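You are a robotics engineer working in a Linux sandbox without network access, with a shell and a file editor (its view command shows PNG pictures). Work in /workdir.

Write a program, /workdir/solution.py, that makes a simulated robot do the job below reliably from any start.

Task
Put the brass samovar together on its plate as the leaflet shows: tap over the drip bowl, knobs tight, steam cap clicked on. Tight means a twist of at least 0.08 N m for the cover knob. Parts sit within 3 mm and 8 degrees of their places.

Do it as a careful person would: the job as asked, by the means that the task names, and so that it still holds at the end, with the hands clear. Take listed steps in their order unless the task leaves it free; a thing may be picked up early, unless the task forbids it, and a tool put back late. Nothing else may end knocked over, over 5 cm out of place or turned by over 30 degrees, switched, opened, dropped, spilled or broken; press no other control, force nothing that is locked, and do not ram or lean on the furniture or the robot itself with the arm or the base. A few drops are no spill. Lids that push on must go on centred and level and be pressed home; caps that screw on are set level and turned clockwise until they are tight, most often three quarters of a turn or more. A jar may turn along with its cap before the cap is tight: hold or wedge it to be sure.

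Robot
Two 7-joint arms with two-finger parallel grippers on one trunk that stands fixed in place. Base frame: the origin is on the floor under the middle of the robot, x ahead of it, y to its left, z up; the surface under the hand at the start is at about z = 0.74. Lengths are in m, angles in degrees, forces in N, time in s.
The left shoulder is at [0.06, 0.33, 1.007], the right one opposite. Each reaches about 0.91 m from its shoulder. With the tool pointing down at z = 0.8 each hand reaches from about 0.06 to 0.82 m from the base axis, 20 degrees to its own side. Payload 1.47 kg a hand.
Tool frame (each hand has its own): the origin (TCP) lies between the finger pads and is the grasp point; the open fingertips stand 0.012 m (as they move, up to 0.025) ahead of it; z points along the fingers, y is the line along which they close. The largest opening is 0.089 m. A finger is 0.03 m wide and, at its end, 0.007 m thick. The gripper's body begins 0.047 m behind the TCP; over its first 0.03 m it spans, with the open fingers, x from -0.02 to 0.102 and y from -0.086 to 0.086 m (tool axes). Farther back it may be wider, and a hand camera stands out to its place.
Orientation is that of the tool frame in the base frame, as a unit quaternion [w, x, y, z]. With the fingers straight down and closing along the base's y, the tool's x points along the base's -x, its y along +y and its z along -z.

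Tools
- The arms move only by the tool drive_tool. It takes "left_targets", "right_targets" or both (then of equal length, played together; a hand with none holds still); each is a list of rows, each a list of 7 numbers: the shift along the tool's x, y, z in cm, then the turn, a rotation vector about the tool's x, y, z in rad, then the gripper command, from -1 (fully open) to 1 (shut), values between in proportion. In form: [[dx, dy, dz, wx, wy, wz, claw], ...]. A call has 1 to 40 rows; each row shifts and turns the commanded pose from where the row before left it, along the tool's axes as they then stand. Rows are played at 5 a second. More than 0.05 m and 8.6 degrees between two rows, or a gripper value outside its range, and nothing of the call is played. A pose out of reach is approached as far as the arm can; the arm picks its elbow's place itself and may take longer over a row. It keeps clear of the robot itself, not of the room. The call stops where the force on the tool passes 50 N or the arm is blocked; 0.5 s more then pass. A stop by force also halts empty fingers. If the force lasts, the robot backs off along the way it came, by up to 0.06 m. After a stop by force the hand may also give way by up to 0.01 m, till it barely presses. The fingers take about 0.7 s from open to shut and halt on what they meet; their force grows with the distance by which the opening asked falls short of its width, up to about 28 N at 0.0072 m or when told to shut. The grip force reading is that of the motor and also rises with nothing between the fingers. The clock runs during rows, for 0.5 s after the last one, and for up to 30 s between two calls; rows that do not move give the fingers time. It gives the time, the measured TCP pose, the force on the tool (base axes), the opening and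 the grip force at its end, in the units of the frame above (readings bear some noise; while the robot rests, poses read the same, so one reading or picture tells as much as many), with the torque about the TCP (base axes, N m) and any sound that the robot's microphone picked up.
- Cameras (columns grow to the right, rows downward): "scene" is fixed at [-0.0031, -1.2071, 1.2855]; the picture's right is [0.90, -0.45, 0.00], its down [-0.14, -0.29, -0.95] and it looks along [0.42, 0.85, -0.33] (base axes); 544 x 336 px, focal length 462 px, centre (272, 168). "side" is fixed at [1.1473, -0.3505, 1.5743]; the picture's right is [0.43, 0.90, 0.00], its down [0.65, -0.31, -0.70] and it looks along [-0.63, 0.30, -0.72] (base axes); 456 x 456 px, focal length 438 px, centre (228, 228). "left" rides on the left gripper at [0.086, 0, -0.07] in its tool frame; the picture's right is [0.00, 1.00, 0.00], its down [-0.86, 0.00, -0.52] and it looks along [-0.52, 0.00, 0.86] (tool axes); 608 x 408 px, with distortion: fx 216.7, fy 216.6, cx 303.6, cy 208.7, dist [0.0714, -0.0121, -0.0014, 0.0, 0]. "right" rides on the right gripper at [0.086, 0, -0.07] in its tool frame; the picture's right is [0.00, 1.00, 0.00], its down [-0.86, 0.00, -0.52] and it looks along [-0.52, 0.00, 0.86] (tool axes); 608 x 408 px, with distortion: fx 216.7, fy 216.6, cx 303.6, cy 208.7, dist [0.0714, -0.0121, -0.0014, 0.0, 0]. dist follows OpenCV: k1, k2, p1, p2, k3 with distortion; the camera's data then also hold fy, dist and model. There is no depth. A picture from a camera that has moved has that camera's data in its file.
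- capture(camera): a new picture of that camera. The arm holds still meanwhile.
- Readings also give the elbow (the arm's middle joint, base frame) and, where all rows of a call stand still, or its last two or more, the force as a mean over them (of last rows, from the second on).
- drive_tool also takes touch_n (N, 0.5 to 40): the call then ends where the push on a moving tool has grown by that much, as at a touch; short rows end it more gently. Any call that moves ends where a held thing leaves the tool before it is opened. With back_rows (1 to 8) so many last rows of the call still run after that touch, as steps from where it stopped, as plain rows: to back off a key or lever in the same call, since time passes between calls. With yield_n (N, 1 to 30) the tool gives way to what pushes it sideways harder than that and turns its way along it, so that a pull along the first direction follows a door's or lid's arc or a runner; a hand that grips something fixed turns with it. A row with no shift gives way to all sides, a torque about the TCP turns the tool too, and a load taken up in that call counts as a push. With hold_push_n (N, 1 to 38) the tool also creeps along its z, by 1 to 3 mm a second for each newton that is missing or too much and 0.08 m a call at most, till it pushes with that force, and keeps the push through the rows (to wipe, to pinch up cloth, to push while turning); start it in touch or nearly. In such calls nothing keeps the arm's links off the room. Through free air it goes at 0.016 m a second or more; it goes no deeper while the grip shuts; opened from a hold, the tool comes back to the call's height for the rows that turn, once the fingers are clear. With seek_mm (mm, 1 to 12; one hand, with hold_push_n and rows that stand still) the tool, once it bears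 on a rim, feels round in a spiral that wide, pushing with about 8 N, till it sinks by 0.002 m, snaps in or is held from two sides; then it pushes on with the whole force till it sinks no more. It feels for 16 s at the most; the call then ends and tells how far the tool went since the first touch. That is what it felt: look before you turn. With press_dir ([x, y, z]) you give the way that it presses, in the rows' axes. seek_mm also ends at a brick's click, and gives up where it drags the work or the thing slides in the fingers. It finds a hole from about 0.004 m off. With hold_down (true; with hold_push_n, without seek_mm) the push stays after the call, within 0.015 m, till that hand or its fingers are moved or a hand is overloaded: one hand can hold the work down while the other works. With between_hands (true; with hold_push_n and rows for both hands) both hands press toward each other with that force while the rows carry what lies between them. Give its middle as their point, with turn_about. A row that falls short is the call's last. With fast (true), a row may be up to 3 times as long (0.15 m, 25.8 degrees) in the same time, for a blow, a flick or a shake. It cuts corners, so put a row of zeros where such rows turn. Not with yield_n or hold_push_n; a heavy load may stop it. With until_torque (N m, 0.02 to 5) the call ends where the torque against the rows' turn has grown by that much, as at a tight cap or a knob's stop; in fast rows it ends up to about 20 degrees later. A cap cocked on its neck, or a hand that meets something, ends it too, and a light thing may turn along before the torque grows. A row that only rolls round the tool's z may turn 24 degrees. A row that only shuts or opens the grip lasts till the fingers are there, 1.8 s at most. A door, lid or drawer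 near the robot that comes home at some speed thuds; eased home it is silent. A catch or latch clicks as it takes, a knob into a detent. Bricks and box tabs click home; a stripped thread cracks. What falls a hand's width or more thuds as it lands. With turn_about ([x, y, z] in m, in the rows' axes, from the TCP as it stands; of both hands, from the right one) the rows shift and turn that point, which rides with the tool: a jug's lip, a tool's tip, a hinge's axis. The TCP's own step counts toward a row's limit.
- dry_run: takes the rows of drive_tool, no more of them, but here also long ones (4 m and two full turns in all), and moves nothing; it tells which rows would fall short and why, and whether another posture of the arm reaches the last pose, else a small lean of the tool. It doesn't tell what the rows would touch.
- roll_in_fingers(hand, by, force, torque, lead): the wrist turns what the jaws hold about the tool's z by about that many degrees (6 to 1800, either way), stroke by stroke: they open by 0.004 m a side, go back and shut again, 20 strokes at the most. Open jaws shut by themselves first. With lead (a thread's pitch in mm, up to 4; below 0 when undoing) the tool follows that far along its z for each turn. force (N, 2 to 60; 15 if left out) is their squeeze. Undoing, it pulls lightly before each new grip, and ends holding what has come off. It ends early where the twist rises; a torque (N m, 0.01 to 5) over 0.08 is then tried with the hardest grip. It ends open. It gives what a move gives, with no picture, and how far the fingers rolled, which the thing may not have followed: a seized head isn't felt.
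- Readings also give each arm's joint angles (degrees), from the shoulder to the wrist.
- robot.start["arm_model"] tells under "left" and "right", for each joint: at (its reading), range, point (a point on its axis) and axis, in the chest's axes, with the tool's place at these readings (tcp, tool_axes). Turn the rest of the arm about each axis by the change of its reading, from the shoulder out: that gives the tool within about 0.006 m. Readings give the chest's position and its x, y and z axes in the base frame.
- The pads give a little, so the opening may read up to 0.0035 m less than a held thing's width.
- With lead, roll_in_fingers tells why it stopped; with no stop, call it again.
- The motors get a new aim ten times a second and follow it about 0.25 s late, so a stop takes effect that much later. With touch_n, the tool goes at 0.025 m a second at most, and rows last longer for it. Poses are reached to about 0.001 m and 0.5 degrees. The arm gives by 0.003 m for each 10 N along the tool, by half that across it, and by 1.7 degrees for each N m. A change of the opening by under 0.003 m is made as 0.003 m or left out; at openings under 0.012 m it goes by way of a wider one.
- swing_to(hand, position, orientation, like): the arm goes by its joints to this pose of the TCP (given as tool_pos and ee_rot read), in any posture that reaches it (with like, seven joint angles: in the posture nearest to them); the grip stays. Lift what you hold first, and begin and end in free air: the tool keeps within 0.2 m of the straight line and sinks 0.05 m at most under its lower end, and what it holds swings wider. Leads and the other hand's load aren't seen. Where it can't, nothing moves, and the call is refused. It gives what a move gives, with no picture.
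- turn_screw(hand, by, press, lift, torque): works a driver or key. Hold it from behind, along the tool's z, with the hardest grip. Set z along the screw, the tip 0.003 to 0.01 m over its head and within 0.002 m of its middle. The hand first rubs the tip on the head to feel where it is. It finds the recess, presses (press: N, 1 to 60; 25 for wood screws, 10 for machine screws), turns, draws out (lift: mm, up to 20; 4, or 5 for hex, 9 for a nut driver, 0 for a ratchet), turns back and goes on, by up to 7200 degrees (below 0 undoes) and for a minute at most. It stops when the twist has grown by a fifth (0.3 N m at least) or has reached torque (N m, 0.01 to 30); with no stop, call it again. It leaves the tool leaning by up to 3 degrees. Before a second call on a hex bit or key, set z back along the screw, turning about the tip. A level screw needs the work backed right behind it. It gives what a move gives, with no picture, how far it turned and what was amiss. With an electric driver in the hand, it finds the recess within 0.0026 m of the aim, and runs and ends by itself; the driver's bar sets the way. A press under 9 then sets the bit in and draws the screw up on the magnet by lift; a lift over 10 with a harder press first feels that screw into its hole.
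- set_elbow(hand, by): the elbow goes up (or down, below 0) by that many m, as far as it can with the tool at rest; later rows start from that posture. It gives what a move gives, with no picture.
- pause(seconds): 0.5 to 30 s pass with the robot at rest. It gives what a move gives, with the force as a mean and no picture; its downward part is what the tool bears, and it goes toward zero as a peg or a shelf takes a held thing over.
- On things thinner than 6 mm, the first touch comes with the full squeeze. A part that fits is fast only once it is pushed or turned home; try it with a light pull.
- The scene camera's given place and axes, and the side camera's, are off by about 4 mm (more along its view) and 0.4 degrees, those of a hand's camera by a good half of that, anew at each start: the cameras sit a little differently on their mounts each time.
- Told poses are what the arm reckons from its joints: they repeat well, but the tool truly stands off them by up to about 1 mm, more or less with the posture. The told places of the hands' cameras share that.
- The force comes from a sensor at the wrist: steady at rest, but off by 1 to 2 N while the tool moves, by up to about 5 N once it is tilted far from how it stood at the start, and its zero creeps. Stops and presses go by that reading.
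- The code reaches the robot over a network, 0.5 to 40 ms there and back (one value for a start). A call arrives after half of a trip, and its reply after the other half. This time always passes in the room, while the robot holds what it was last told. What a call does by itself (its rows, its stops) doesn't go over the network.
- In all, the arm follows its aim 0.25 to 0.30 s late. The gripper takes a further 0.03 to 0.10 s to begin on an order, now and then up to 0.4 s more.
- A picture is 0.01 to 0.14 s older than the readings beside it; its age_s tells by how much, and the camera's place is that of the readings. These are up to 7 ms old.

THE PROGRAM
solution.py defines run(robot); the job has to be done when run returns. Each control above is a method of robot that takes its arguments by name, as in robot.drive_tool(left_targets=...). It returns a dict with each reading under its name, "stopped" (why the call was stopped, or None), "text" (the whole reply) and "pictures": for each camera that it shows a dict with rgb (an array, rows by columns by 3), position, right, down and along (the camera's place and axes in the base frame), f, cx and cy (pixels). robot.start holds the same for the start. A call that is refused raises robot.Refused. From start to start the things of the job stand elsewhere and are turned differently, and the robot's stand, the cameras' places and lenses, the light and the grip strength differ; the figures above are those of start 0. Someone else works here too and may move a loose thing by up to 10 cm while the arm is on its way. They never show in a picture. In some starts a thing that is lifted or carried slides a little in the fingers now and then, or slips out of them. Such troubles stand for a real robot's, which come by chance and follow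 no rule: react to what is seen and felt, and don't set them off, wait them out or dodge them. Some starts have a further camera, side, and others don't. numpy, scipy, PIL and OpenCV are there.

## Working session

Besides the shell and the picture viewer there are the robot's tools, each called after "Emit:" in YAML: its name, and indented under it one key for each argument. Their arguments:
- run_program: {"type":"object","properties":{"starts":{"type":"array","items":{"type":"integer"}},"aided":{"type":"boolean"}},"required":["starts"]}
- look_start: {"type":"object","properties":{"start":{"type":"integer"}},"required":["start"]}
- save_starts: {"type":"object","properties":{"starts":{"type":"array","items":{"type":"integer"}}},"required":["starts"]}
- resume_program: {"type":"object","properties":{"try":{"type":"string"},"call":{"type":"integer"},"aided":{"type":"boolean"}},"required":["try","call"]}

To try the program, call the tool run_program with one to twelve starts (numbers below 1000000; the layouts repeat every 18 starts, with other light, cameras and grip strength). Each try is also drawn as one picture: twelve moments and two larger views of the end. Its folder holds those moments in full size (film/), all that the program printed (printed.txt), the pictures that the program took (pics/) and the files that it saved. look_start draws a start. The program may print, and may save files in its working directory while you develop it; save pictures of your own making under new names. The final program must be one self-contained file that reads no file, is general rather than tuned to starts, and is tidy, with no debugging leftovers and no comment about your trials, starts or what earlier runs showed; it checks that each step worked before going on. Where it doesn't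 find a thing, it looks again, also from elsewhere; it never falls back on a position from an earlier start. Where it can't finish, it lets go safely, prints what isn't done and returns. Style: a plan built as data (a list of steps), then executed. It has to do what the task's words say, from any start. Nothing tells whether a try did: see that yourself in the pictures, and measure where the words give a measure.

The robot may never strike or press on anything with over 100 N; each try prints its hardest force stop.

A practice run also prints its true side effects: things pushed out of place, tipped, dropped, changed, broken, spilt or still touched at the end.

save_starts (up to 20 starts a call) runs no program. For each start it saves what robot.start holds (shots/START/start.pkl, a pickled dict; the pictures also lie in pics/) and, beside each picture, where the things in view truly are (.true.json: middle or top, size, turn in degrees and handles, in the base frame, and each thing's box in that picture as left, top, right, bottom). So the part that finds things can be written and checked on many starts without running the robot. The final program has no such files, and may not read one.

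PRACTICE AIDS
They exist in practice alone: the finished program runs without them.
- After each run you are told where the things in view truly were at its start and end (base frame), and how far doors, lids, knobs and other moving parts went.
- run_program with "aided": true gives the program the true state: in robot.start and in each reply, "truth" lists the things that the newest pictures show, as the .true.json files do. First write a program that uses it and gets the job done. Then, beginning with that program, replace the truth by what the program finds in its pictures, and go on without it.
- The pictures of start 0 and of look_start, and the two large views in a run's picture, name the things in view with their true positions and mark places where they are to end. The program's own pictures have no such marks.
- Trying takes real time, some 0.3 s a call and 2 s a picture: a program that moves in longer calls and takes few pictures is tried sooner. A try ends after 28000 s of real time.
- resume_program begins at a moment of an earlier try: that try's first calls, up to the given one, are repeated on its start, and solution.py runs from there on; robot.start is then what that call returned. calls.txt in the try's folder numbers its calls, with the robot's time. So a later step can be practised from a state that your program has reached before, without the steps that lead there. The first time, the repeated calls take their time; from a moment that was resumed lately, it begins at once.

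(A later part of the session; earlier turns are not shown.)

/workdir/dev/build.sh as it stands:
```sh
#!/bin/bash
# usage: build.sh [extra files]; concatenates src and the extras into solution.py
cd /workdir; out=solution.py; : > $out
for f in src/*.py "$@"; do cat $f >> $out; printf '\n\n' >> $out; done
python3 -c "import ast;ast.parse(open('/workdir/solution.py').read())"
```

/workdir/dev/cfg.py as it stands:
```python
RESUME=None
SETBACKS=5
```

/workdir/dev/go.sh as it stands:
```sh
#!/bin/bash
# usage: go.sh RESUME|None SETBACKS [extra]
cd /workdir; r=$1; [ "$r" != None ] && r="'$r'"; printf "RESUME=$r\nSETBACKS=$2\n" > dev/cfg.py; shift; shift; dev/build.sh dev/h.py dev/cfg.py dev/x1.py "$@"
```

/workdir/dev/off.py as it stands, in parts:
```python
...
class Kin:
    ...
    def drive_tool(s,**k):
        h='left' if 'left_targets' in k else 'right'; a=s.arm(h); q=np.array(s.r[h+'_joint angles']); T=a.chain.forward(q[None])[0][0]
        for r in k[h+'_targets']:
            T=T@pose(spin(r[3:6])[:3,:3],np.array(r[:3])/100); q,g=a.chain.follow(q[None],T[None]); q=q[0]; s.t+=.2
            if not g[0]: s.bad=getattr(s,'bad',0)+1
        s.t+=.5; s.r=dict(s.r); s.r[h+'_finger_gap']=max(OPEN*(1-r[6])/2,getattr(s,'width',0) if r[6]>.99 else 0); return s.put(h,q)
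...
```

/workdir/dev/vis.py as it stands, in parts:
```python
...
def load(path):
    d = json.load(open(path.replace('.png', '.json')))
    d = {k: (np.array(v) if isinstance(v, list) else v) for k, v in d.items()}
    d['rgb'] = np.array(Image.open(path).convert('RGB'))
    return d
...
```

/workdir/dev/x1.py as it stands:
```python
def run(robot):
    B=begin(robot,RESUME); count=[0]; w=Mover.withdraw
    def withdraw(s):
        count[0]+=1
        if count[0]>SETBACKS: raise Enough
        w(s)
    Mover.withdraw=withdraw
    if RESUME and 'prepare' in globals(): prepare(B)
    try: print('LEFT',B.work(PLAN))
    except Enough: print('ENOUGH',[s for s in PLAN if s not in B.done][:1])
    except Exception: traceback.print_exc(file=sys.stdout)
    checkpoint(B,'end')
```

View /workdir/v/a.png

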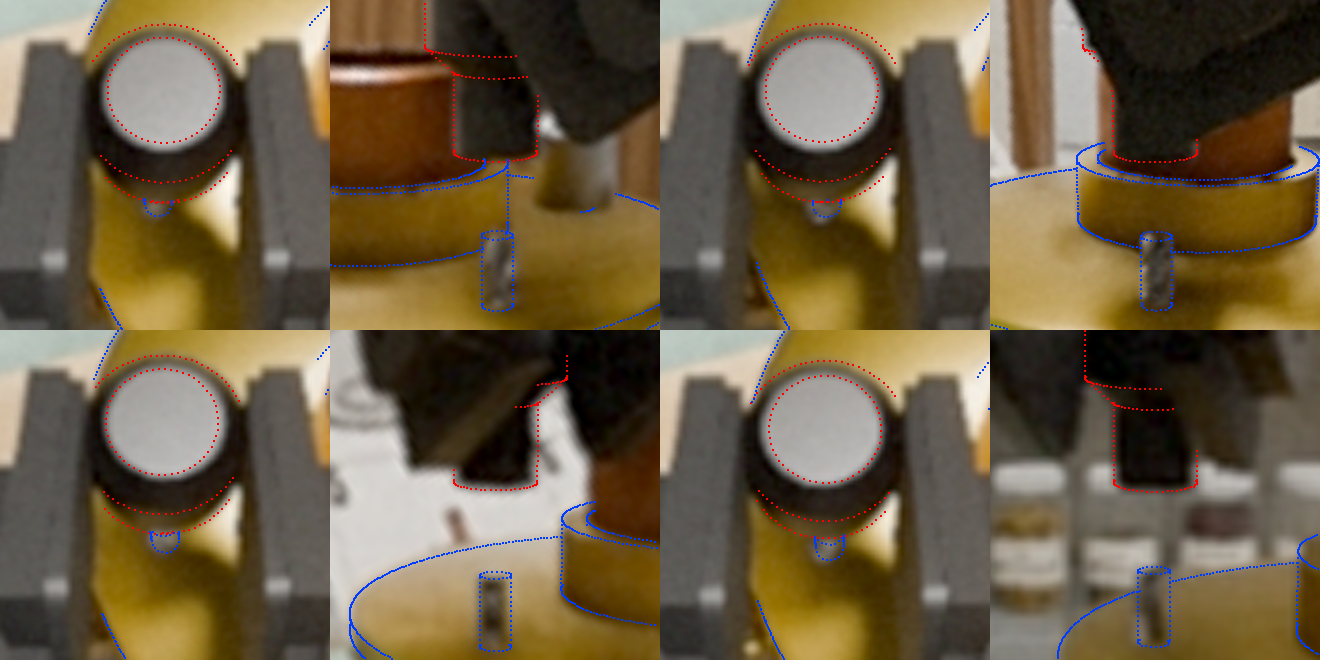

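```bash
cd /workdir/dev; W=175 ./lg.sh 028_start1/ 470 472 >/dev/null 2>&1; cat > lg.sh <<'E'
#!/bin/bash
# usage: lg.sh run [from] [to] : compact log
f=$(ls -d /workdir/runs/$1/log.txt /workdir/runs/$1_*/log.txt 2>/dev/null | head -1)
awk -v a=${2:-0} -v b=${3:-99999} '$1+0>0{n=$1+0} n>=a&&n<=b' $f | grep -v -e ' capture ' -e 'TEXT' | sed -e 's/ r[0-9]* / /; s/swing_to/sw/; s/drive_tool/dr/; s/, /,/g; s/  */ /g; s/-0\.0,/0,/g; s/0\.0,/0,/g; s/stopped in row \([0-9]*\).*: the force.*asked/STOP\1/; s/{.fast.: True} //' | cut -c1-${W:-170}
E
./lg.sh 028_start1 470 531
```

```text
 # sits knob 2 [1. 0.68] true-mine [ 0.3 -1. 0.3] tilt 0/0.4 yaw 24.0/-0.5
 # off [-0.5 0.1 -0.1] 0.2 0.0
== tighten left knob
471 t806.0 dr left 1x[0,0,0,0,0,0.0] c0.35 [0.5367,0.0553,1.0151] F [0.2,0.4,-0.8] M [-0.13,0.01,-0.01] gap 0.03 0.0 
472 t807.4 dr right 1x[0,0,0,0,0,-0.0] c0.35 [0.595,-0.0823,0.9803] F [0,0.2,2.3] M [-0.3,-0.07,0.01] gap 0.0288 0.1 
473 t812.0 sw left [0.28,0.36,1.1397] [-5,-46,-2,126,-1,101,-6] F [-0.1,0.1,-0.8] M [-0.02,-0.01,0.01] gap 0.03 0.1 
474 t812.8 dr right 1x[0,0,0,0,0,-0.0] c0.35 [0.595,-0.0823,0.9803] F [0,0.1,2.3] M [-0.31,-0.06,0.0] gap 0.0288 0.1 
475 t817.2 sw right [0.5941,-0.075,0.9849] [3,28,3,91,59,82,61] F [-0.1,-0.4,1.9] M [-0.19,-0.06,-0.02] gap 0.0288 0.1 
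 # near knob 2 right (0,0,21) lean 60 in part 60
476 t818.2 dr left 1x[0,0,0,0,0,-0.0] c0.44 [0.28,0.3599,1.1398] F [-0.3,0.6,-0.6] M [-0.08,-0.05,0.02] gap 0.0248 0.1 
477 t820.8 sw left [0.5618,0.0794,1.0144] [20,6,9,106,-10,55,33] F [0.2,0.5,-0.7] M [-0.08,-0.01,0.01] gap 0.0248 0.0 
 # near knob 1 left (0,0,23) lean 15 in part 15
480 t821.9 dr right 2x[0.05,-0.02,2.98,0,0,-0.0] c0.35 [0.5877,-0.0497,0.9691] F [-0.3,-0.4,1.9] M [-0.18,-0.07,-0.04] gap 0.0288 0.0 
481 t823.4 dr right 5x[0,0,2.0,0,0,-0.0] c0.35 {'touch_n': 4} [0.5831,-0.0334,0.9596] F [-0.2,-0.3,2.1] M [-0.22,-0.08,-0.04] gap 0.0288 0.1 
482 t824.4 dr right 1x[0,0,0,0,0,-0.0] c1.00 [0.583,-0.033,0.9597] F [-0.4,0.2,2.3] M [-0.2,-0.09,-0.02] gap 0.0208 23.7 
485 t826.2 dr left 2x[-0.01,0.09,3.0,0,0,0.0] c0.44 [0.5696,0.077,0.986] F [0,0.4,-0.8] M [-0.07,-0.03,0.01] gap 0.0248 0.0 
486 t827.6 dr left 4x[0,0,2.0,0,0,-0.0] c0.44 {'touch_n': 4} [0.5751,0.0769,0.9668] F [0,0.4,-0.6] M [-0.07,-0.01,0.01] gap 0.0248 0.0 
487 t831.6 dr left 16x[0.15,-1.61,0.08,-0.81,0,3.03] c1.00 [0.5855,0.0765,0.9668] F [-0.4,-0.6,1.9] M [0,0.11,0.02] gap 0.0204 24.2 
488 t832.5 dr left 1x[0,0,0,0,0,-0.0] c0.44 [0.5855,0.0767,0.9658] F [-0.3,0.3,-0.8] M [-0.04,0,0.02] gap 0.0244 0.0 
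489 t836.2 dr left 15x[0.17,1.61,0.01,0.81,0,-3.03] c0.44 [0.5755,0.0767,0.9665] F [0.1,0.5,-0.4] M [-0.08,0,0.0] gap 0.0244 0.1 
 # stroke -0.005 180
490 t840.2 dr left 16x[0.15,-1.61,0.08,-0.81,0,3.03] c1.00 [0.5854,0.0766,0.9662] F [-0.3,-0.1,1.5] M [-0.02,0.05,0.01] gap 0.0204 23.9 
491 t841.5 dr left 1x[0,0,0,0,0,-0.0] c0.44 [0.5854,0.0764,0.9652] F [-0.1,0.1,-0.6] M [-0.01,0.02,0.02] gap 0.0244 0.0 
492 t845.1 dr left 15x[0.17,1.61,0.01,0.81,0,-3.03] c0.44 [0.5748,0.0774,0.9654] F [-0.1,0.4,-1.1] M [-0.06,-0.06,0.0] gap 0.0244 0.1 
 # stroke -0.011 180
493 t849.1 dr left 16x[0.15,-1.61,0.08,-0.81,0,3.03] c1.00 [0.5857,0.0766,0.9661] F [-1.1,-0.3,3.3] M [0.01,0.07,0.05] gap 0.0204 23.7 
494 t850.5 dr left 1x[0,0,0,0,0,-0.0] c0.44 [0.5856,0.0766,0.966] F [0,0.4,-0.8] M [-0.06,0.03,0.03] gap 0.0244 0.0 
495 t854.0 dr left 15x[0.17,1.61,0.01,0.81,0,-3.03] c0.44 [0.5751,0.0772,0.9645] F [0.4,0.5,-0.7] M [-0.08,0,0.0] gap 0.0244 0.1 
 # stroke 0.016 180
496 t858.0 dr left 16x[0.15,-1.61,0.08,-0.81,0,3.03] c1.00 [0.5855,0.0768,0.9643] F [-0.5,-1.1,1.3] M [-0.05,0.04,0.03] gap 0.0204 23.9 
497 t859.3 dr left 1x[0,0,0,0,0,-0.0] c0.44 [0.5853,0.0767,0.9633] F [0.2,0.2,-0.8] M [-0.03,0.06,0.01] gap 0.0256 0.0 
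498 t862.9 dr left 15x[0.17,1.61,0.01,0.81,0,-3.03] c0.44 [0.5751,0.0773,0.9633] F [-0.1,0.4,-0.7] M [-0.07,-0.04,0.0] gap 0.0256 0.0 
 # stroke 0.013 180
499 t866.9 dr left 16x[0.15,-1.61,0.08,-0.81,0,3.03] c1.00 [0.5858,0.0771,0.9636] F [-0.5,-1.9,1.8] M [0.03,0.08,0.01] gap 0.0204 24.2 
500 t867.8 dr left 1x[0,0,0,0,0,-0.0] c0.44 [0.5858,0.0772,0.9628] F [-0.1,0.2,-0.7] M [-0.03,0.02,0.02] gap 0.0252 0.0 
501 t871.4 dr left 15x[0.17,1.61,0.01,0.81,0,-3.03] c0.44 [0.5755,0.0778,0.9632] F [0.3,0.7,-0.8] M [-0.12,0.02,0.0] gap 0.0252 0.0 
 # stroke -0.022 180
502 t875.6 dr left 16x[0.15,-1.61,0.08,-0.81,0,3.03] c1.00 [0.5858,0.0768,0.9629] F [-0.3,-1.7,-0.9] M [-0.04,0.02,0.01] gap 0.0204 24.1 
503 t876.5 dr left 1x[0,0,0,0,0,-0.0] c0.44 [0.5858,0.0768,0.9629] F [-0.2,0.2,-0.6] M [-0.03,0,0.03] gap 0.0252 0.0 
504 t880.1 dr left 15x[0.17,1.61,0.01,0.81,0,-3.03] c0.44 [0.575,0.0778,0.963] F [0.2,0.3,-0.8] M [-0.05,-0.01,0.01] gap 0.0252 0.0 
 # stroke -0.031 180
505 t884.1 dr left 16x[0.15,-1.61,0.08,-0.81,0,3.03] c1.00 [0.5855,0.077,0.963] F [-0.8,-1.0,2.0] M [-0.01,0.01,0.02] gap 0.0204 23.7 
506 t885.0 dr left 1x[0,0,0,0,0,-0.0] c0.44 [0.5855,0.0769,0.9617] F [-0.2,0.2,-0.5] M [-0.03,0.01,0.01] gap 0.0252 0.1 
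507 t888.6 dr left 15x[0.17,1.61,0.01,0.81,0,-3.03] c0.44 [0.5746,0.078,0.9622] F [0,0.4,-0.4] M [-0.08,-0.01,-0.01] gap 0.0252 0.1 
 # stroke 0.004 180
508 t892.6 dr left 16x[0.15,-1.61,0.08,-0.81,0,3.03] c1.00 [0.5858,0.0768,0.9621] F [-0.8,-2.2,1.2] M [-0.01,0.03,0.04] gap 0.0204 24.2 
509 t893.6 dr left 1x[0,0,0,0,0,-0.0] c0.44 [0.5858,0.0775,0.9609] F [-0.2,0.2,-0.6] M [-0.03,0,0.02] gap 0.0252 0.0 
510 t897.2 dr left 15x[0.17,1.61,0.01,0.81,0,-3.03] c0.44 [0.575,0.0784,0.9614] F [0.2,0.3,-0.4] M [-0.05,0,0.01] gap 0.0252 0.1 
 # stroke 0.006 180
511 t901.2 dr left 16x[0.15,-1.61,0.08,-0.81,0,3.03] c1.00 [0.5855,0.077,0.9611] F [-0.1,-2.1,1.2] M [-0.01,0.04,0.02] gap 0.0204 24.2 
512 t902.2 dr left 1x[0,0,0,0,0,-0.0] c0.44 [0.5859,0.0774,0.96] F [0,0.2,-0.7] M [-0.04,0.03,0.01] gap 0.0252 0.0 
513 t905.7 dr left 15x[0.17,1.61,0.01,0.81,0,-3.03] c0.44 [0.5753,0.0785,0.9609] F [0.1,0.5,-0.5] M [-0.08,-0.02,0.0] gap 0.0252 0.1 
 # stroke -0.002 180
514 t909.7 dr left 16x[0.15,-1.61,0.08,-0.81,0,3.03] c1.00 [0.5858,0.0776,0.9604] F [-0.2,-2.3,1.5] M [-0.01,0.04,0.05] gap 0.0204 24.5 
515 t910.7 dr left 1x[0,0,0,0,0,-0.0] c0.44 [0.5859,0.0777,0.9593] F [-0.1,0.1,-0.7] M [-0.02,0.02,0.01] gap 0.0252 0.1 
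516 t914.2 dr left 15x[0.17,1.61,0.01,0.81,0,-3.03] c0.44 [0.575,0.078,0.9603] F [0.1,0,-0.4] M [-0.02,0,0.02] gap 0.0252 0.1 
 # stroke 0.026 180
517 t918.3 dr left 16x[0.15,-1.61,0.08,-0.81,0,3.03] c1.00 [0.5858,0.077,0.9599] F [-0.5,-2.3,1.9] M [-0.01,0.08,0.05] gap 0.0204 23.7 
518 t919.5 dr left 1x[0,0,0,0,0,-0.0] c0.44 [0.5857,0.0775,0.9587] F [-0.2,0,-0.6] M [-0.01,0.01,0.02] gap 0.0252 0.0 
519 t923.1 dr left 15x[0.17,1.61,0.01,0.81,0,-3.03] c0.44 [0.5753,0.0783,0.9596] F [0.3,0.4,-0.5] M [-0.07,0.01,0.01] gap 0.0252 0.3 
 # stroke 0.017 180
520 t927.0 dr left 16x[0.15,-1.61,0.08,-0.81,0,3.03] c1.00 [0.5858,0.0777,0.9594] F [0.4,-2.6,0.6] M [-0.1,0.04,0.16] gap 0.0204 23.8 
521 t928.0 dr left 1x[0,0,0,0,0,-0.0] c0.44 [0.5858,0.0777,0.9582] F [-0.4,0.2,-0.5] M [-0.04,-0.02,0.01] gap 0.0252 0.0 
522 t931.6 dr left 15x[0.17,1.61,0.01,0.81,0,-3.03] c0.44 [0.5751,0.0781,0.9588] F [0.2,0.3,-0.1] M [-0.05,0.01,0.01] gap 0.0252 0.1 
 # stroke 0.133 180
523 t932.7 dr left 2x[0.01,-0.11,0.01,-0.05,0,0.2] c1.00 [0.576,0.0789,0.9588] F [1.4,-2.0,-0.4] M [-0.05,-0.01,0.16] gap 0.0208 23.7 
524 t933.7 dr left 1x[0,0,0,0,0,-0.0] c0.44 [0.5749,0.0794,0.9593] F [0.2,0.5,-0.4] M [-0.08,0.01,-0.01] gap 0.0252 0.1 
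525 t934.5 dr left 1x[0.01,0.11,0,0.05,0,-0.2] c0.44 [0.5756,0.0781,0.9588] F [-0.1,0.3,-0.7] M [-0.05,-0.04,0.0] gap 0.0252 0.0 
 # stroke 0.178 12
526 t935.2 dr left 1x[0,0,0,0,0,-0.0] c0.44 [0.5754,0.0776,0.959] F [0,0.1,-0.5] M [-0.03,-0.02,0.02] gap 0.0252 0.1 
527 t936.8 dr left 4x[0,0,-5.0,0,0,-0.0] c0.44 [0.5619,0.0784,1.0073] F [0.3,0.3,-0.7] M [-0.05,0.01,0.01] gap 0.0252 0.1 
 # SETBACK the left hand did not get where it was sent
528 t937.7 dr right 1x[0,0,0,0,0,-0.0] c0.42 [0.5832,-0.0332,0.9598] F [-0.1,0,2.1] M [-0.25,-0.07,-0.01] gap 0.0256 0.1 
529 t940.5 dr right 11x[0,0,-5.0,0,0,-0.0] c0.42 {'touch_n': 6} [0.5945,-0.075,0.9848] F [-0.3,-0.1,2.2] M [-0.25,-0.08,-0.03] gap 0.0256 0.0 
530 t942.5 sw left [0.2799,0.3596,1.1403] [-5,-47,-1,126,-1,101,-6] F [-0.1,0.3,-0.6] M [-0.04,0,0.02] gap 0.0252 0.1 
531 t944.7 sw right [0.2797,-0.3601,1.1403] [-5,-46,-1,126,-1,101,-6] F [0.1,-0.7,1.2] M [0.13,0.03,0.0] gap 0.0256 0.0 
== inspect
```

```bash
cd /workdir/dev; ./lg.sh 028_start1 532 575 | cut -c1-150; cat > e2.py <<'E'
def run(robot):
    last=[robot.start]
    def go(tag,rows,**k):
        r=robot.drive_tool(left_targets=rows,**k); a=last[0]; last[0]=r
        R=Rotation.from_quat(a['left_ee_rot'],scalar_first=True).inv()*Rotation.from_quat(r['left_ee_rot'],scalar_first=True)
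        print(tag,((np.array(r['left_tool_pos'])-a['left_tool_pos'])*1000).round(1),np.degrees(R.as_rotvec()).round(1),end=' | ')
    go('pre',[[0,0,1,0,0,.05,-1]])
    for k in({},{'fast':True}):
        for v in(.004,.0149,.0249):
            for _ in range(2): go(f'z{v} want {v*400:.1f}',[[0,0,v,0,0,0,-1]]*40,**k)
        print()
    for v in(.0004,.00149,.0049):
        for _ in range(2): go(f'w{v} want {np.degrees(v*40):.1f}',[[0,0,0,0,0,v,-1]]*40)
E
./go.sh None 0 dev/e2.py
```

```text
532 t946.9 sw left [0.5279,0.1876,0.9944] [0,0,-3,124,60,68,-6] F [0.2,0.3,-0.6] M [-0.09,0.01,0.0] gap 0.0252 0.2 
534 t949.1 sw left [0.2795,0.3599,1.1401] [-5,-47,-1,126,-1,101,-6] F [0,0.3,-0.6] M [-0.06,0.01,0.01] gap 0.0252 0.0 
535 t951.3 sw right [0.5663,-0.0906,1.0296] [7,12,5,99,41,71,2] F [-0.1,-0.6,1.6] M [-0.05,-0.02,-0.01] gap 0.0256 0.1 
 # sits knob 1 [1. 0.51] true-mine [ 1.5 -0.9 0.4] tilt 0/0.2 yaw 211.0/-0.5
 # off [ 2.5 -0. -0.7] 0.3 -0.0
== tighten left knob
537 t953.1 dr left 1x[0,0,0,0,0,-0.0] c0.35 [0.2797,0.3597,1.1401] F [-0.2,-0.1,-0.6] M [0,-0.03,0.02] gap 0.0292 0.1 
538 t954.4 dr right 1x[0,0,0,0,0,0.0] c0.35 [0.5662,-0.0909,1.0293] F [-0.3,-0.5,1.6] M [-0.07,-0.05,-0.04] gap 0.0288 0.1 
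539 t957.6 dr right 1x[0,0,0,0,0,0.0] c0.35 [0.5662,-0.0909,1.0293] F [-0.4,-0.4,1.4] M [-0.07,-0.05,-0.05] gap 0.0288 0.0 
540 t959.6 sw right [0.5624,-0.0745,0.9845] [8,6,5,124,80,51,62] F [-0.2,-0.8,2.0] M [-0.17,0.05,0.01] gap 0.0288 0.0 
 # near knob 2 right (0,0,21) lean 60 in part 60
541 t960.5 dr left 1x[0,0,0,0,0,-0.0] c0.44 [0.2796,0.3597,1.1401] F [-0.1,0,-1.0] M [-0.01,0,0.02] gap 0.0252 0.1 
542 t963.1 sw left [0.5695,0.0906,1.0149] [12,6,11,106,5,54,-24] F [0.1,0.2,-0.4] M [-0.04,0,0.01] gap 0.0252 0.2 
 # near knob 1 left (0,0,23) lean 15 in part 15
545 t964.2 dr right 2x[0.02,0.05,2.93,0,0,-0.0] c0.35 [0.5691,-0.05,0.9692] F [-0.1,-0.4,1.7] M [-0.17,0.05,0.0] gap 0.0288 0.0 
546 t965.5 dr right 4x[0,0,2.0,0,0,-0.0] c0.35 {'touch_n': 4} [0.5736,-0.0339,0.9596] F [-0.2,-0.6,1.6] M [-0.14,0.05,0.0] gap 0.0288 0.0 
547 t966.5 dr right 1x[0,0,0,0,0,0.0] c1.00 [0.5735,-0.034,0.9596] F [-0.4,-0.6,1.7] M [-0.13,0.04,-0.02] gap 0.0208 23.8 
550 t967.8 dr left 3x[0.06,0.02,3.02,0,0,0.0] c0.44 [0.5748,0.0846,0.9856] F [0.1,0.2,-0.6] M [-0.04,0.01,0.02] gap 0.0252 0.1 
551 t969.3 dr left 4x[0,0,2.0,0,0,-0.0] c0.44 {'touch_n': 4} [0.579,0.0809,0.9666] F [0,0.2,-0.6] M [-0.05,-0.01,0.02] gap 0.0252 0.0 
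552 t972.0 dr left 10x[0.09,-0.94,0.05,-0.47,0,1.77] c1.00 [0.5865,0.079,0.9667] F [0.5,-0.2,1.3] M [0,0.07,0.14] gap 0.0208 24.1 
553 t973.8 dr left 1x[0,0,0,0,0,-0.0] c0.44 [0.5872,0.0787,0.9654] F [0.1,0.5,-0.8] M [-0.08,0.06,0.03] gap 0.0248 0.0 
554 t976.3 dr left 9x[0.1,0.94,0,0.47,0,-1.77] c0.44 [0.5795,0.0792,0.9664] F [-0.4,-0.5,-0.8] M [0.03,-0.07,0.04] gap 0.0248 0.1 
 # stroke 0.106 105
555 t977.5 dr left 2x[0.01,-0.11,0.01,-0.05,0,0.2] c1.00 [0.5809,0.0814,0.9664] F [2.0,1.5,-0.6] M [0.01,-0.08,0.21] gap 0.0208 24.6 
556 t978.4 dr left 1x[0,0,0,0,0,0.0] c0.44 [0.5803,0.0802,0.9664] F [0.1,0.1,-0.4] M [-0.03,0.01,0.01] gap 0.0248 0.0 
557 t979.2 dr left 1x[0.01,0.11,0,0.05,0,-0.2] c0.44 [0.5791,0.0805,0.9663] F [-0.2,0.4,-0.5] M [-0.06,-0.05,0.01] gap 0.0248 0.0 
 # stroke 0.188 12
558 t980.0 dr left 1x[0,0,0,0,0,-0.0] c0.44 [0.5787,0.08,0.9662] F [-0.1,0.2,-0.6] M [-0.04,-0.05,0.02] gap 0.0248 0.0 
559 t981.3 dr left 4x[0,0,-5.0,0,0,-0.0] c0.44 [0.5708,0.0893,1.0147] F [0.1,0.2,-0.7] M [-0.07,-0.01,0.0] gap 0.0248 0.0 
560 t982.3 dr right 1x[0,0,0,0,0,0.0] c0.35 [0.5734,-0.0338,0.9595] F [-0.2,-0.7,1.7] M [-0.15,0.06,0.01] gap 0.0296 0.1 
561 t983.7 dr right 4x[0,0,-5.0,0,0,0.0] c0.35 [0.5618,-0.0757,0.9848] F [0,-1.0,1.7] M [-0.13,0.07,0.03] gap 0.0296 0.0 
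 # sits knob 1 [0. 0.8] true-mine [ 1.1 -0.1 0.5] tilt 0/0.2 yaw 210.0/-0.5
 # off [ 3.8 -0.8 -0.8] 0.3 -0.0
564 t986.3 sw right [0.2797,-0.3605,1.1401] [-5,-47,-2,126,-1,101,-6] F [-0.1,-0.7,0.8] M [0.13,0.01,0.01] gap 0.0296 0.0 
565 t988.5 sw left [0.5672,0.0678,1.0582] [36,11,9,100,-54,73,-76] F [0,0.1,-0.7] M [0.03,-0.08,0.02] gap 0.0248 0.0 
566 t989.4 sw left [0.5696,0.0669,1.0184] [36,13,8,103,-56,70,-72] F [-0.3,0.3,-0.6] M [0.01,-0.07,-0.01] gap 0.0248 0.0 
568 t991.5 sw left [0.2796,0.36,1.1403] [-5,-47,-1,126,-1,100,-6] F [-0.2,0.1,-0.4] M [-0.01,0.01,0.01] gap 0.0248 0.1 
569 t994.2 sw right [0.5194,0.0761,0.9869] [58,36,4,77,-57,90,6] F [1.0,0.5,-0.5] M [-0.02,0.06,-0.11] gap 0.0296 0.1 
 # sits knob 1 [0. 0.71] true-mine [ 0.2 -0.4 0.1] tilt 0/0.2 yaw 210.0/-0.5
 # off [ 4.8 -0.5 -0.4] 0.0 -0.0
 # SETBACK the left knob is not in its seat
571 t997.0 sw right [0.2795,-0.3603,1.1403] [-5,-46,-2,126,-1,101,-6] F [-0.3,-0.1,0.7] M [0.04,-0.02,0.01] gap 0.0296 0.2 
== inspect
572 t999.2 sw left [0.5285,0.1878,0.9941] [-1,0,-3,124,60,68,-7] F [0.4,0.1,-0.6] M [-0.08,0.01,-0.01] gap 0.0248 0.0 
574 t1001.4 sw left [0.2803,0.3602,1.1402] [-5,-46,-1,126,-1,101,-6] F [0,0.1,-0.7] M [-0.02,-0.01,0.01] gap 0.0248 0.0 
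575 t1003.5 sw right [0.5662,-0.0901,1.0291] [7,12,5,99,41,71,2] F [-1.0,-0.1,1.6] M [-0.08,-0.12,-0.07] gap 0.0296 0.2 
```

Emit:
run_program:
  starts: [0]
  aided: true

```text
start 0: the program ran to its end; ended at 155 s after 19 calls; force stops 0; side effects: none; picture: runs/029_start0/film.png
truly, at the start (base frame, m): keyhole plate middle [0.483, -0.02, 0.757], turned -90.0 degrees; samovar foot middle [0.333, 0.134, 0.777], turned -172.0 degrees; drip bowl middle [0.32, 0.271, 0.769], turned -13.0 degrees; samovar tank middle [0.684, 0.185, 0.802], turned -3.0 degrees; tap lever middle [0.569, 0.44, 0.765], turned -173.0 degrees; fire tube middle [0.458, 0.52, 0.76], turned 0.0 degrees; tank cover middle [0.385, -0.198, 0.763], turned -73.0 degrees; side handle middle [0.512, 0.356, 0.757], turned -117.0 degrees; side handle middle [0.426, -0.397, 0.757], turned 28.0 degrees; chimney crown middle [0.52, -0.17, 0.77], turned -90.0 degrees; little teapot middle [0.58, -0.305, 0.786], turned -80.0 degrees; little teapot top middle [0.686, -0.032, 0.755], turned -158.0 degrees; cover knob middle [0.431, -0.306, 0.762], turned 139.0 degrees; cover knob middle [0.566, -0.475, 0.75], turned -114.0 degrees; steam cap middle [0.493, -0.285, 0.76], turned 153.0 degrees; samovar leaflet middle [0.791, -0.3, 0.873], turned -98.0 degrees
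truly, at the end (base frame, m): keyhole plate middle [0.483, -0.02, 0.757], turned -90.0 degrees; samovar foot middle [0.333, 0.134, 0.777], turned -172.0 degrees; drip bowl middle [0.32, 0.271, 0.769], turned -13.0 degrees; samovar tank middle [0.684, 0.185, 0.802], turned -3.0 degrees; tap lever middle [0.569, 0.44, 0.765], turned -173.0 degrees; fire tube middle [0.458, 0.52, 0.76], turned 0.0 degrees; tank cover middle [0.385, -0.198, 0.763], turned -73.0 degrees; side handle middle [0.512, 0.356, 0.757], turned -117.0 degrees; side handle middle [0.426, -0.397, 0.757], turned 28.0 degrees; chimney crown middle [0.52, -0.17, 0.77], turned -90.0 degrees; little teapot middle [0.58, -0.305, 0.786], turned -80.0 degrees; little teapot top middle [0.686, -0.032, 0.755], turned -158.0 degrees; cover knob middle [0.431, -0.306, 0.762], turned 139.0 degrees; cover knob middle [0.566, -0.475, 0.75], turned -114.0 degrees; steam cap middle [0.493, -0.285, 0.76], turned 153.0 degrees; samovar parts board middle [0.48, -0.02, 0.756], turned -90.0 degrees
pre [ -0.2   0.1 -10.2] [0.  0.1 2.9] | z0.004 want 1.6 [0.1 0.  0.3] [0. 0. 0.] | z0.004 want 1.6 [0. 0. 0.] [0. 0. 0.] | z0.0149 want 6.0 [ 0.  -0.1 -3.8] [0. 0. 0.] | z0.0149 want 6.0 [ 0.1  0.  -4.1] [0. 0. 0.] | z0.0249 want 10.0 [-0.1  0.1 -8.4] [0. 0. 0.] | z0.0249 want 10.0 [-0.1  0.  -7. ] [0. 0. 0.] | 
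z0.004 want 1.6 [0. 0. 0.] [0. 0. 0.] | z0.004 want 1.6 [0. 0. 0.] [0. 0. 0.] | z0.0149 want 6.0 [-0.1  0.  -4.1] [0. 0. 0.] | z0.0149 want 6.0 [ 0.2  0.1 -3.9] [0. 0. 0.] | z0.0249 want 10.0 [-0.3  0.1 -8.6] [0. 0. 0.] | z0.0249 want 10.0 [ 0.1  0.4 -8.4] [0. 0. 0.] | 
w0.0004 want 0.9 [-0.5 -0.9  0.2] [-0.  -0.   0.5] | w0.0004 want 0.9 [ 0.  -0.1  0.1] [-0.  -0.1  1. ] | w0.00149 want 3.4 [0.1 0.1 0.1] [0.  0.  3.6] | w0.00149 want 3.4 [ 0.  -0.1  0.1] [0.  0.  3.5] | w0.0049 want 11.2 [0.2 0.1 0.2] [-0.  -0.1 11.5] | w0.0049 want 11.2 [ 0.9  0.4 -0.6] [ 0.1  0.2 11.2] |
```

```bash
cd /workdir/dev; cat > tt.py <<'E'
import pickle,numpy as np,glob,sys,re
run,a,b=sys.argv[1],int(sys.argv[2]),int(sys.argv[3]); names=sys.argv[4:]
fs=glob.glob(f'../runs/{run}/dbg/*.pkl')+glob.glob(f'../runs/{run}/state_*.pkl')
num=lambda f:int(re.findall(r'\d+',f.split('/')[-1])[0])
last=None
for f in sorted(fs,key=num):
    if not a<=num(f)<=b: continue
    S=pickle.load(open(f,'rb')); S=S[0] if isinstance(S,tuple) else S
    line=' '.join(f"{t['name'].split()[-1]} {(np.array(t['centre'])*1000).round().astype(int).tolist()} y{t['yaw']+90:.0f} t{t['tilt']:.0f}" for t in S['readings'].get('truth',[]) if any(n in t['name'] for n in names))
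    if line!=last: print(num(f),line.replace(', ',','))
    last=line
E
python3 tt.py 028_start1 400 700 'samovar tank' 'tank cover' knob; python3 tt.py 028_start2 380 700 'samovar tank' 'tank cover' knob handle; python3 tt.py 027_start8 330 1600 'samovar tank' 'tank cover' knob | head
```

```text
401 tank [552,30,857] y-1 t0 cover [580,31,925] y-1 t0 knob [460,-363,763] y90 t90 knob [529,-378,762] y-40 t90
423 tank [552,30,857] y-1 t0 cover [580,30,925] y-1 t0 knob [460,-363,763] y90 t90 knob [529,-378,762] y-40 t90
440 tank [552,30,857] y-1 t0 cover [580,30,925] y-1 t0 knob [579,77,963] y214 t1 knob [529,-378,762] y-40 t90
446 tank [552,30,857] y-1 t0 cover [580,31,925] y0 t0 knob [580,78,944] y214 t0 knob [529,-378,762] y-40 t90
464 tank [552,30,857] y-1 t0 cover [580,31,925] y0 t0 knob [580,78,944] y214 t0 knob [579,-17,963] y24 t0
470 tank [552,30,857] y-1 t0 cover [580,30,925] y-1 t0 knob [580,77,944] y213 t0 knob [579,-17,944] y24 t0
531 tank [552,30,857] y-1 t0 cover [581,29,925] y-3 t0 knob [584,76,939] y211 t0 knob [579,-17,944] y25 t0
563 tank [552,30,857] y-1 t0 cover [581,30,925] y-4 t0 knob [585,76,939] y210 t0 knob [578,-17,944] y23 t0
603 tank [553,30,857] y-1 t0 cover [581,29,925] y-5 t0 knob [585,76,939] y209 t0 knob [577,-17,944] y23 t0
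649 tank [554,33,857] y-5 t0 cover [582,29,925] y-6 t0 knob [587,76,939] y208 t0 knob [577,-17,944] y21 t0
691 tank [554,33,857] y-5 t0 cover [582,29,925] y-7 t0 knob [588,76,939] y207 t0 knob [576,-17,944] y21 t0
382 tank [651,-70,857] y-1 t0 cover [680,-70,925] y-1 t0 handle [678,-150,899] y-1 t3 handle [681,8,899] y179 t3 knob [548,-434,763] y10 t90 knob [566,-552,750] y-40 t90
399 tank [651,-70,857] y-1 t0 cover [680,-70,925] y-1 t0 handle [678,-150,899] y-1 t3 handle [681,8,899] y179 t3 knob [548,-434,763] y10 t90 knob [681,-24,964] y229 t2
403 tank [651,-70,857] y-1 t0 cover [680,-70,925] y-1 t0 handle [678,-150,899] y-1 t3 handle [681,8,899] y179 t3 knob [548,-434,763] y10 t90 knob [682,-24,962] y229 t1
407 tank [651,-70,857] y-1 t0 cover [680,-70,925] y-1 t0 handle [678,-150,899] y-1 t3 handle [681,8,899] y179 t3 knob [548,-434,763] y10 t90 knob [683,-25,963] y229 t2
412 tank [651,-70,857] y-1 t0 cover [680,-70,925] y-1 t0 handle [678,-150,899] y-1 t3 handle [681,8,899] y179 t3 knob [548,-434,763] y10 t90 knob [684,-24,963] y229 t2
417 tank [651,-70,857] y-1 t0 cover [680,-70,925] y-1 t0 handle [678,-150,899] y-1 t3 handle [681,8,899] y179 t3 knob [548,-434,763] y10 t90 knob [682,-25,963] y229 t2
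422 tank [651,-70,857] y-1 t0 cover [680,-70,925] y-1 t0 handle [678,-150,899] y-1 t3 handle [681,8,899] y179 t3 knob [548,-434,763] y10 t90 knob [684,-24,963] y229 t2
430 tank [651,-70,857] y-1 t0 cover [680,-70,925] y-1 t0 handle [678,-150,899] y-1 t3 handle [681,8,899] y179 t3 knob [548,-434,763] y10 t90 knob [489,-209,797] y185 t2
435 tank [651,-70,857] y-1 t0 cover [680,-70,925] y-1 t0 handle [678,-150,899] y-1 t3 handle [681,8,899] y179 t3 knob [548,-434,763] y10 t90 knob [489,-207,767] y185 t0
455 tank [651,-70,857] y-1 t0 cover [680,-70,925] y-1 t0 handle [678,-150,899] y-1 t3 handle [681,8,899] y179 t3 knob [548,-434,763] y10 t90 knob [683,-25,964] y107 t0
461 tank [651,-70,857] y-1 t0 cover [680,-72,925] y-1 t0 handle [678,-150,899] y-1 t3 handle [681,8,899] y179 t3 knob [548,-434,763] y10 t90 knob [681,-25,944] y107 t0
477 tank [651,-70,857] y-1 t0 cover [680,-72,925] y-1 t0 handle [678,-150,899] y-1 t3 handle [681,8,899] y179 t3 knob [679,-117,963] y-5 t1 knob [681,-25,944] y107 t0
483 tank [651,-70,857] y-1 t0 cover [681,-71,925] y0 t0 handle [678,-150,899] y-1 t3 handle [681,8,899] y179 t3 knob [680,-118,944] y-5 t0 knob [681,-24,944] y107 t0
623 tank [654,-70,857] y-6 t0 cover [682,-73,925] y-2 t0 handle [674,-152,899] y-6 t3 handle [690,6,899] y174 t3 knob [680,-120,944] y-9 t0 knob [683,-26,939] y105 t0
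661 tank [654,-70,857] y-6 t0 cover [682,-73,925] y-2 t0 handle [675,-152,899] y-6 t3 handle [681,8,930] y178 t3 knob [680,-120,944] y-9 t0 knob [683,-26,939] y106 t0
664 tank [654,-70,857] y-6 t0 cover [682,-73,925] y-2 t0 handle [675,-152,899] y-6 t3 handle [689,7,931] y174 t1 knob [680,-120,944] y-9 t0 knob [683,-26,939] y106 t0
670 tank [654,-70,857] y-6 t0 cover [682,-73,925] y-2 t0 handle [675,-152,899] y-6 t3 handle [689,8,931] y175 t2 knob [680,-120,944] y-9 t0 knob [683,-26,939] y106 t0
675 tank [654,-70,857] y-6 t0 cover [682,-73,925] y-2 t0 handle [675,-152,899] y-6 t3 handle [510,192,798] y175 t2 knob [680,-120,944] y-9 t0 knob [683,-26,939] y106 t0
680 tank [654,-70,857] y-6 t0 cover [682,-73,925] y-2 t0 handle [675,-152,899] y-6 t3 handle [510,193,757] y175 t43 knob [680,-120,944] y-9 t0 knob [683,-26,939] y106 t0
334 tank [602,30,857] y0 t0 cover [630,31,925] y0 t0 knob [696,-232,763] y208 t90 knob [630,78,944] y-86 t0
352 tank [602,30,857] y0 t0 cover [630,31,925] y0 t0 knob [631,-17,963] y-7 t0 knob [630,78,944] y-86 t0
358 tank [602,30,857] y0 t0 cover [630,32,925] y0 t0 knob [630,-15,944] y-7 t0 knob [630,79,944] y-86 t0
744 tank [602,31,857] y1 t0 cover [631,31,925] y0 t0 knob [630,-16,944] y-9 t0 knob [631,78,939] y-78 t0
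1534 tank [603,30,857] y0 t0 cover [630,31,925] y-1 t0 knob [629,-16,939] y-8 t0 knob [631,78,939] y-78 t0
```

```bash
cd /workdir; ls; ls src dev; wc -l src/*; cat dev/build.sh dev/go.sh lg.sh 2>/dev/null; cat dev/lg.sh
```

```text
dev
pics
runs
shots
show_true.py
solution.py
src
src_bak1
start0
v
dev:
a.txt
b.txt
ba.py
base0.py
build.sh
c1.py
c2.py
cache_004_start0.pkl
cache_004_start14.pkl
cache_005_start0.pkl
cfg.py
crops.py
d1.py
d2.py
d3.py
d4.py
d5.py
data.py
e1.py
e2.py
e3.py
e4.py
e5.py
e6.py
ed.py
fing0.py
fing1.py
go.sh
h.py
inst.pkl
k1.py
k2.py
k3.py
k4.py
kin1.py
lg.sh
lib.py
off.py
ov.py
p1.py
params.json
pm.py
poses.pkl
prof.out
s1.py
show.py
t1.py
t2.py
t3.py
t4.py
t5.py
t6.py
t7.py
t8.py
t9.py
tmp.py
tt.py
vis.py
w2.py
w3.py
w4.py
why.py
x1.py
x2.py

src:
a_geometry.py
b_parts.py
c_hand.py
d_views.py
e_room.py
f_finding.py
g_arm.py
h_holds.py
i_survey.py
j_plan.py
k_mover.py
l_fitter.py
   298 src/a_geometry.py
   163 src/b_parts.py
   127 src/c_hand.py
   216 src/d_views.py
    84 src/e_room.py
   269 src/f_finding.py
   315 src/g_arm.py
   223 src/h_holds.py
   160 src/i_survey.py
    52 src/j_plan.py
   278 src/k_mover.py
   233 src/l_fitter.py
  2418 total
#!/bin/bash
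# usage: build.sh [extra files]; concatenates src and the extras into solution.py
cd /workdir; out=solution.py; : > $out
for f in src/*.py "$@"; do cat $f >> $out; printf '\n\n' >> $out; done
python3 -c "import ast;ast.parse(open('/workdir/solution.py').read())"
#!/bin/bash
# usage: go.sh RESUME|None SETBACKS [extra]
cd /workdir; r=$1; [ "$r" != None ] && r="'$r'"; printf "RESUME=$r\nSETBACKS=$2\n" > dev/cfg.py; shift; shift; dev/build.sh dev/h.py dev/cfg.py dev/x1.py "$@"
#!/bin/bash
# usage: lg.sh run [from] [to] : compact log
f=$(ls -d /workdir/runs/$1/log.txt /workdir/runs/$1_*/log.txt 2>/dev/null | head -1)
awk -v a=${2:-0} -v b=${3:-99999} '$1+0>0{n=$1+0} n>=a&&n<=b' $f | grep -v -e ' capture ' -e 'TEXT' | sed -e 's/ r[0-9]* / /; s/swing_to/sw/; s/drive_tool/dr/; s/, /,/g; s/  */ /g; s/-0\.0,/0,/g; s/0\.0,/0,/g; s/stopped in row \([0-9]*\).*: the force.*asked/STOP\1/; s/{.fast.: True} //' | cut -c1-${W:-170}
```

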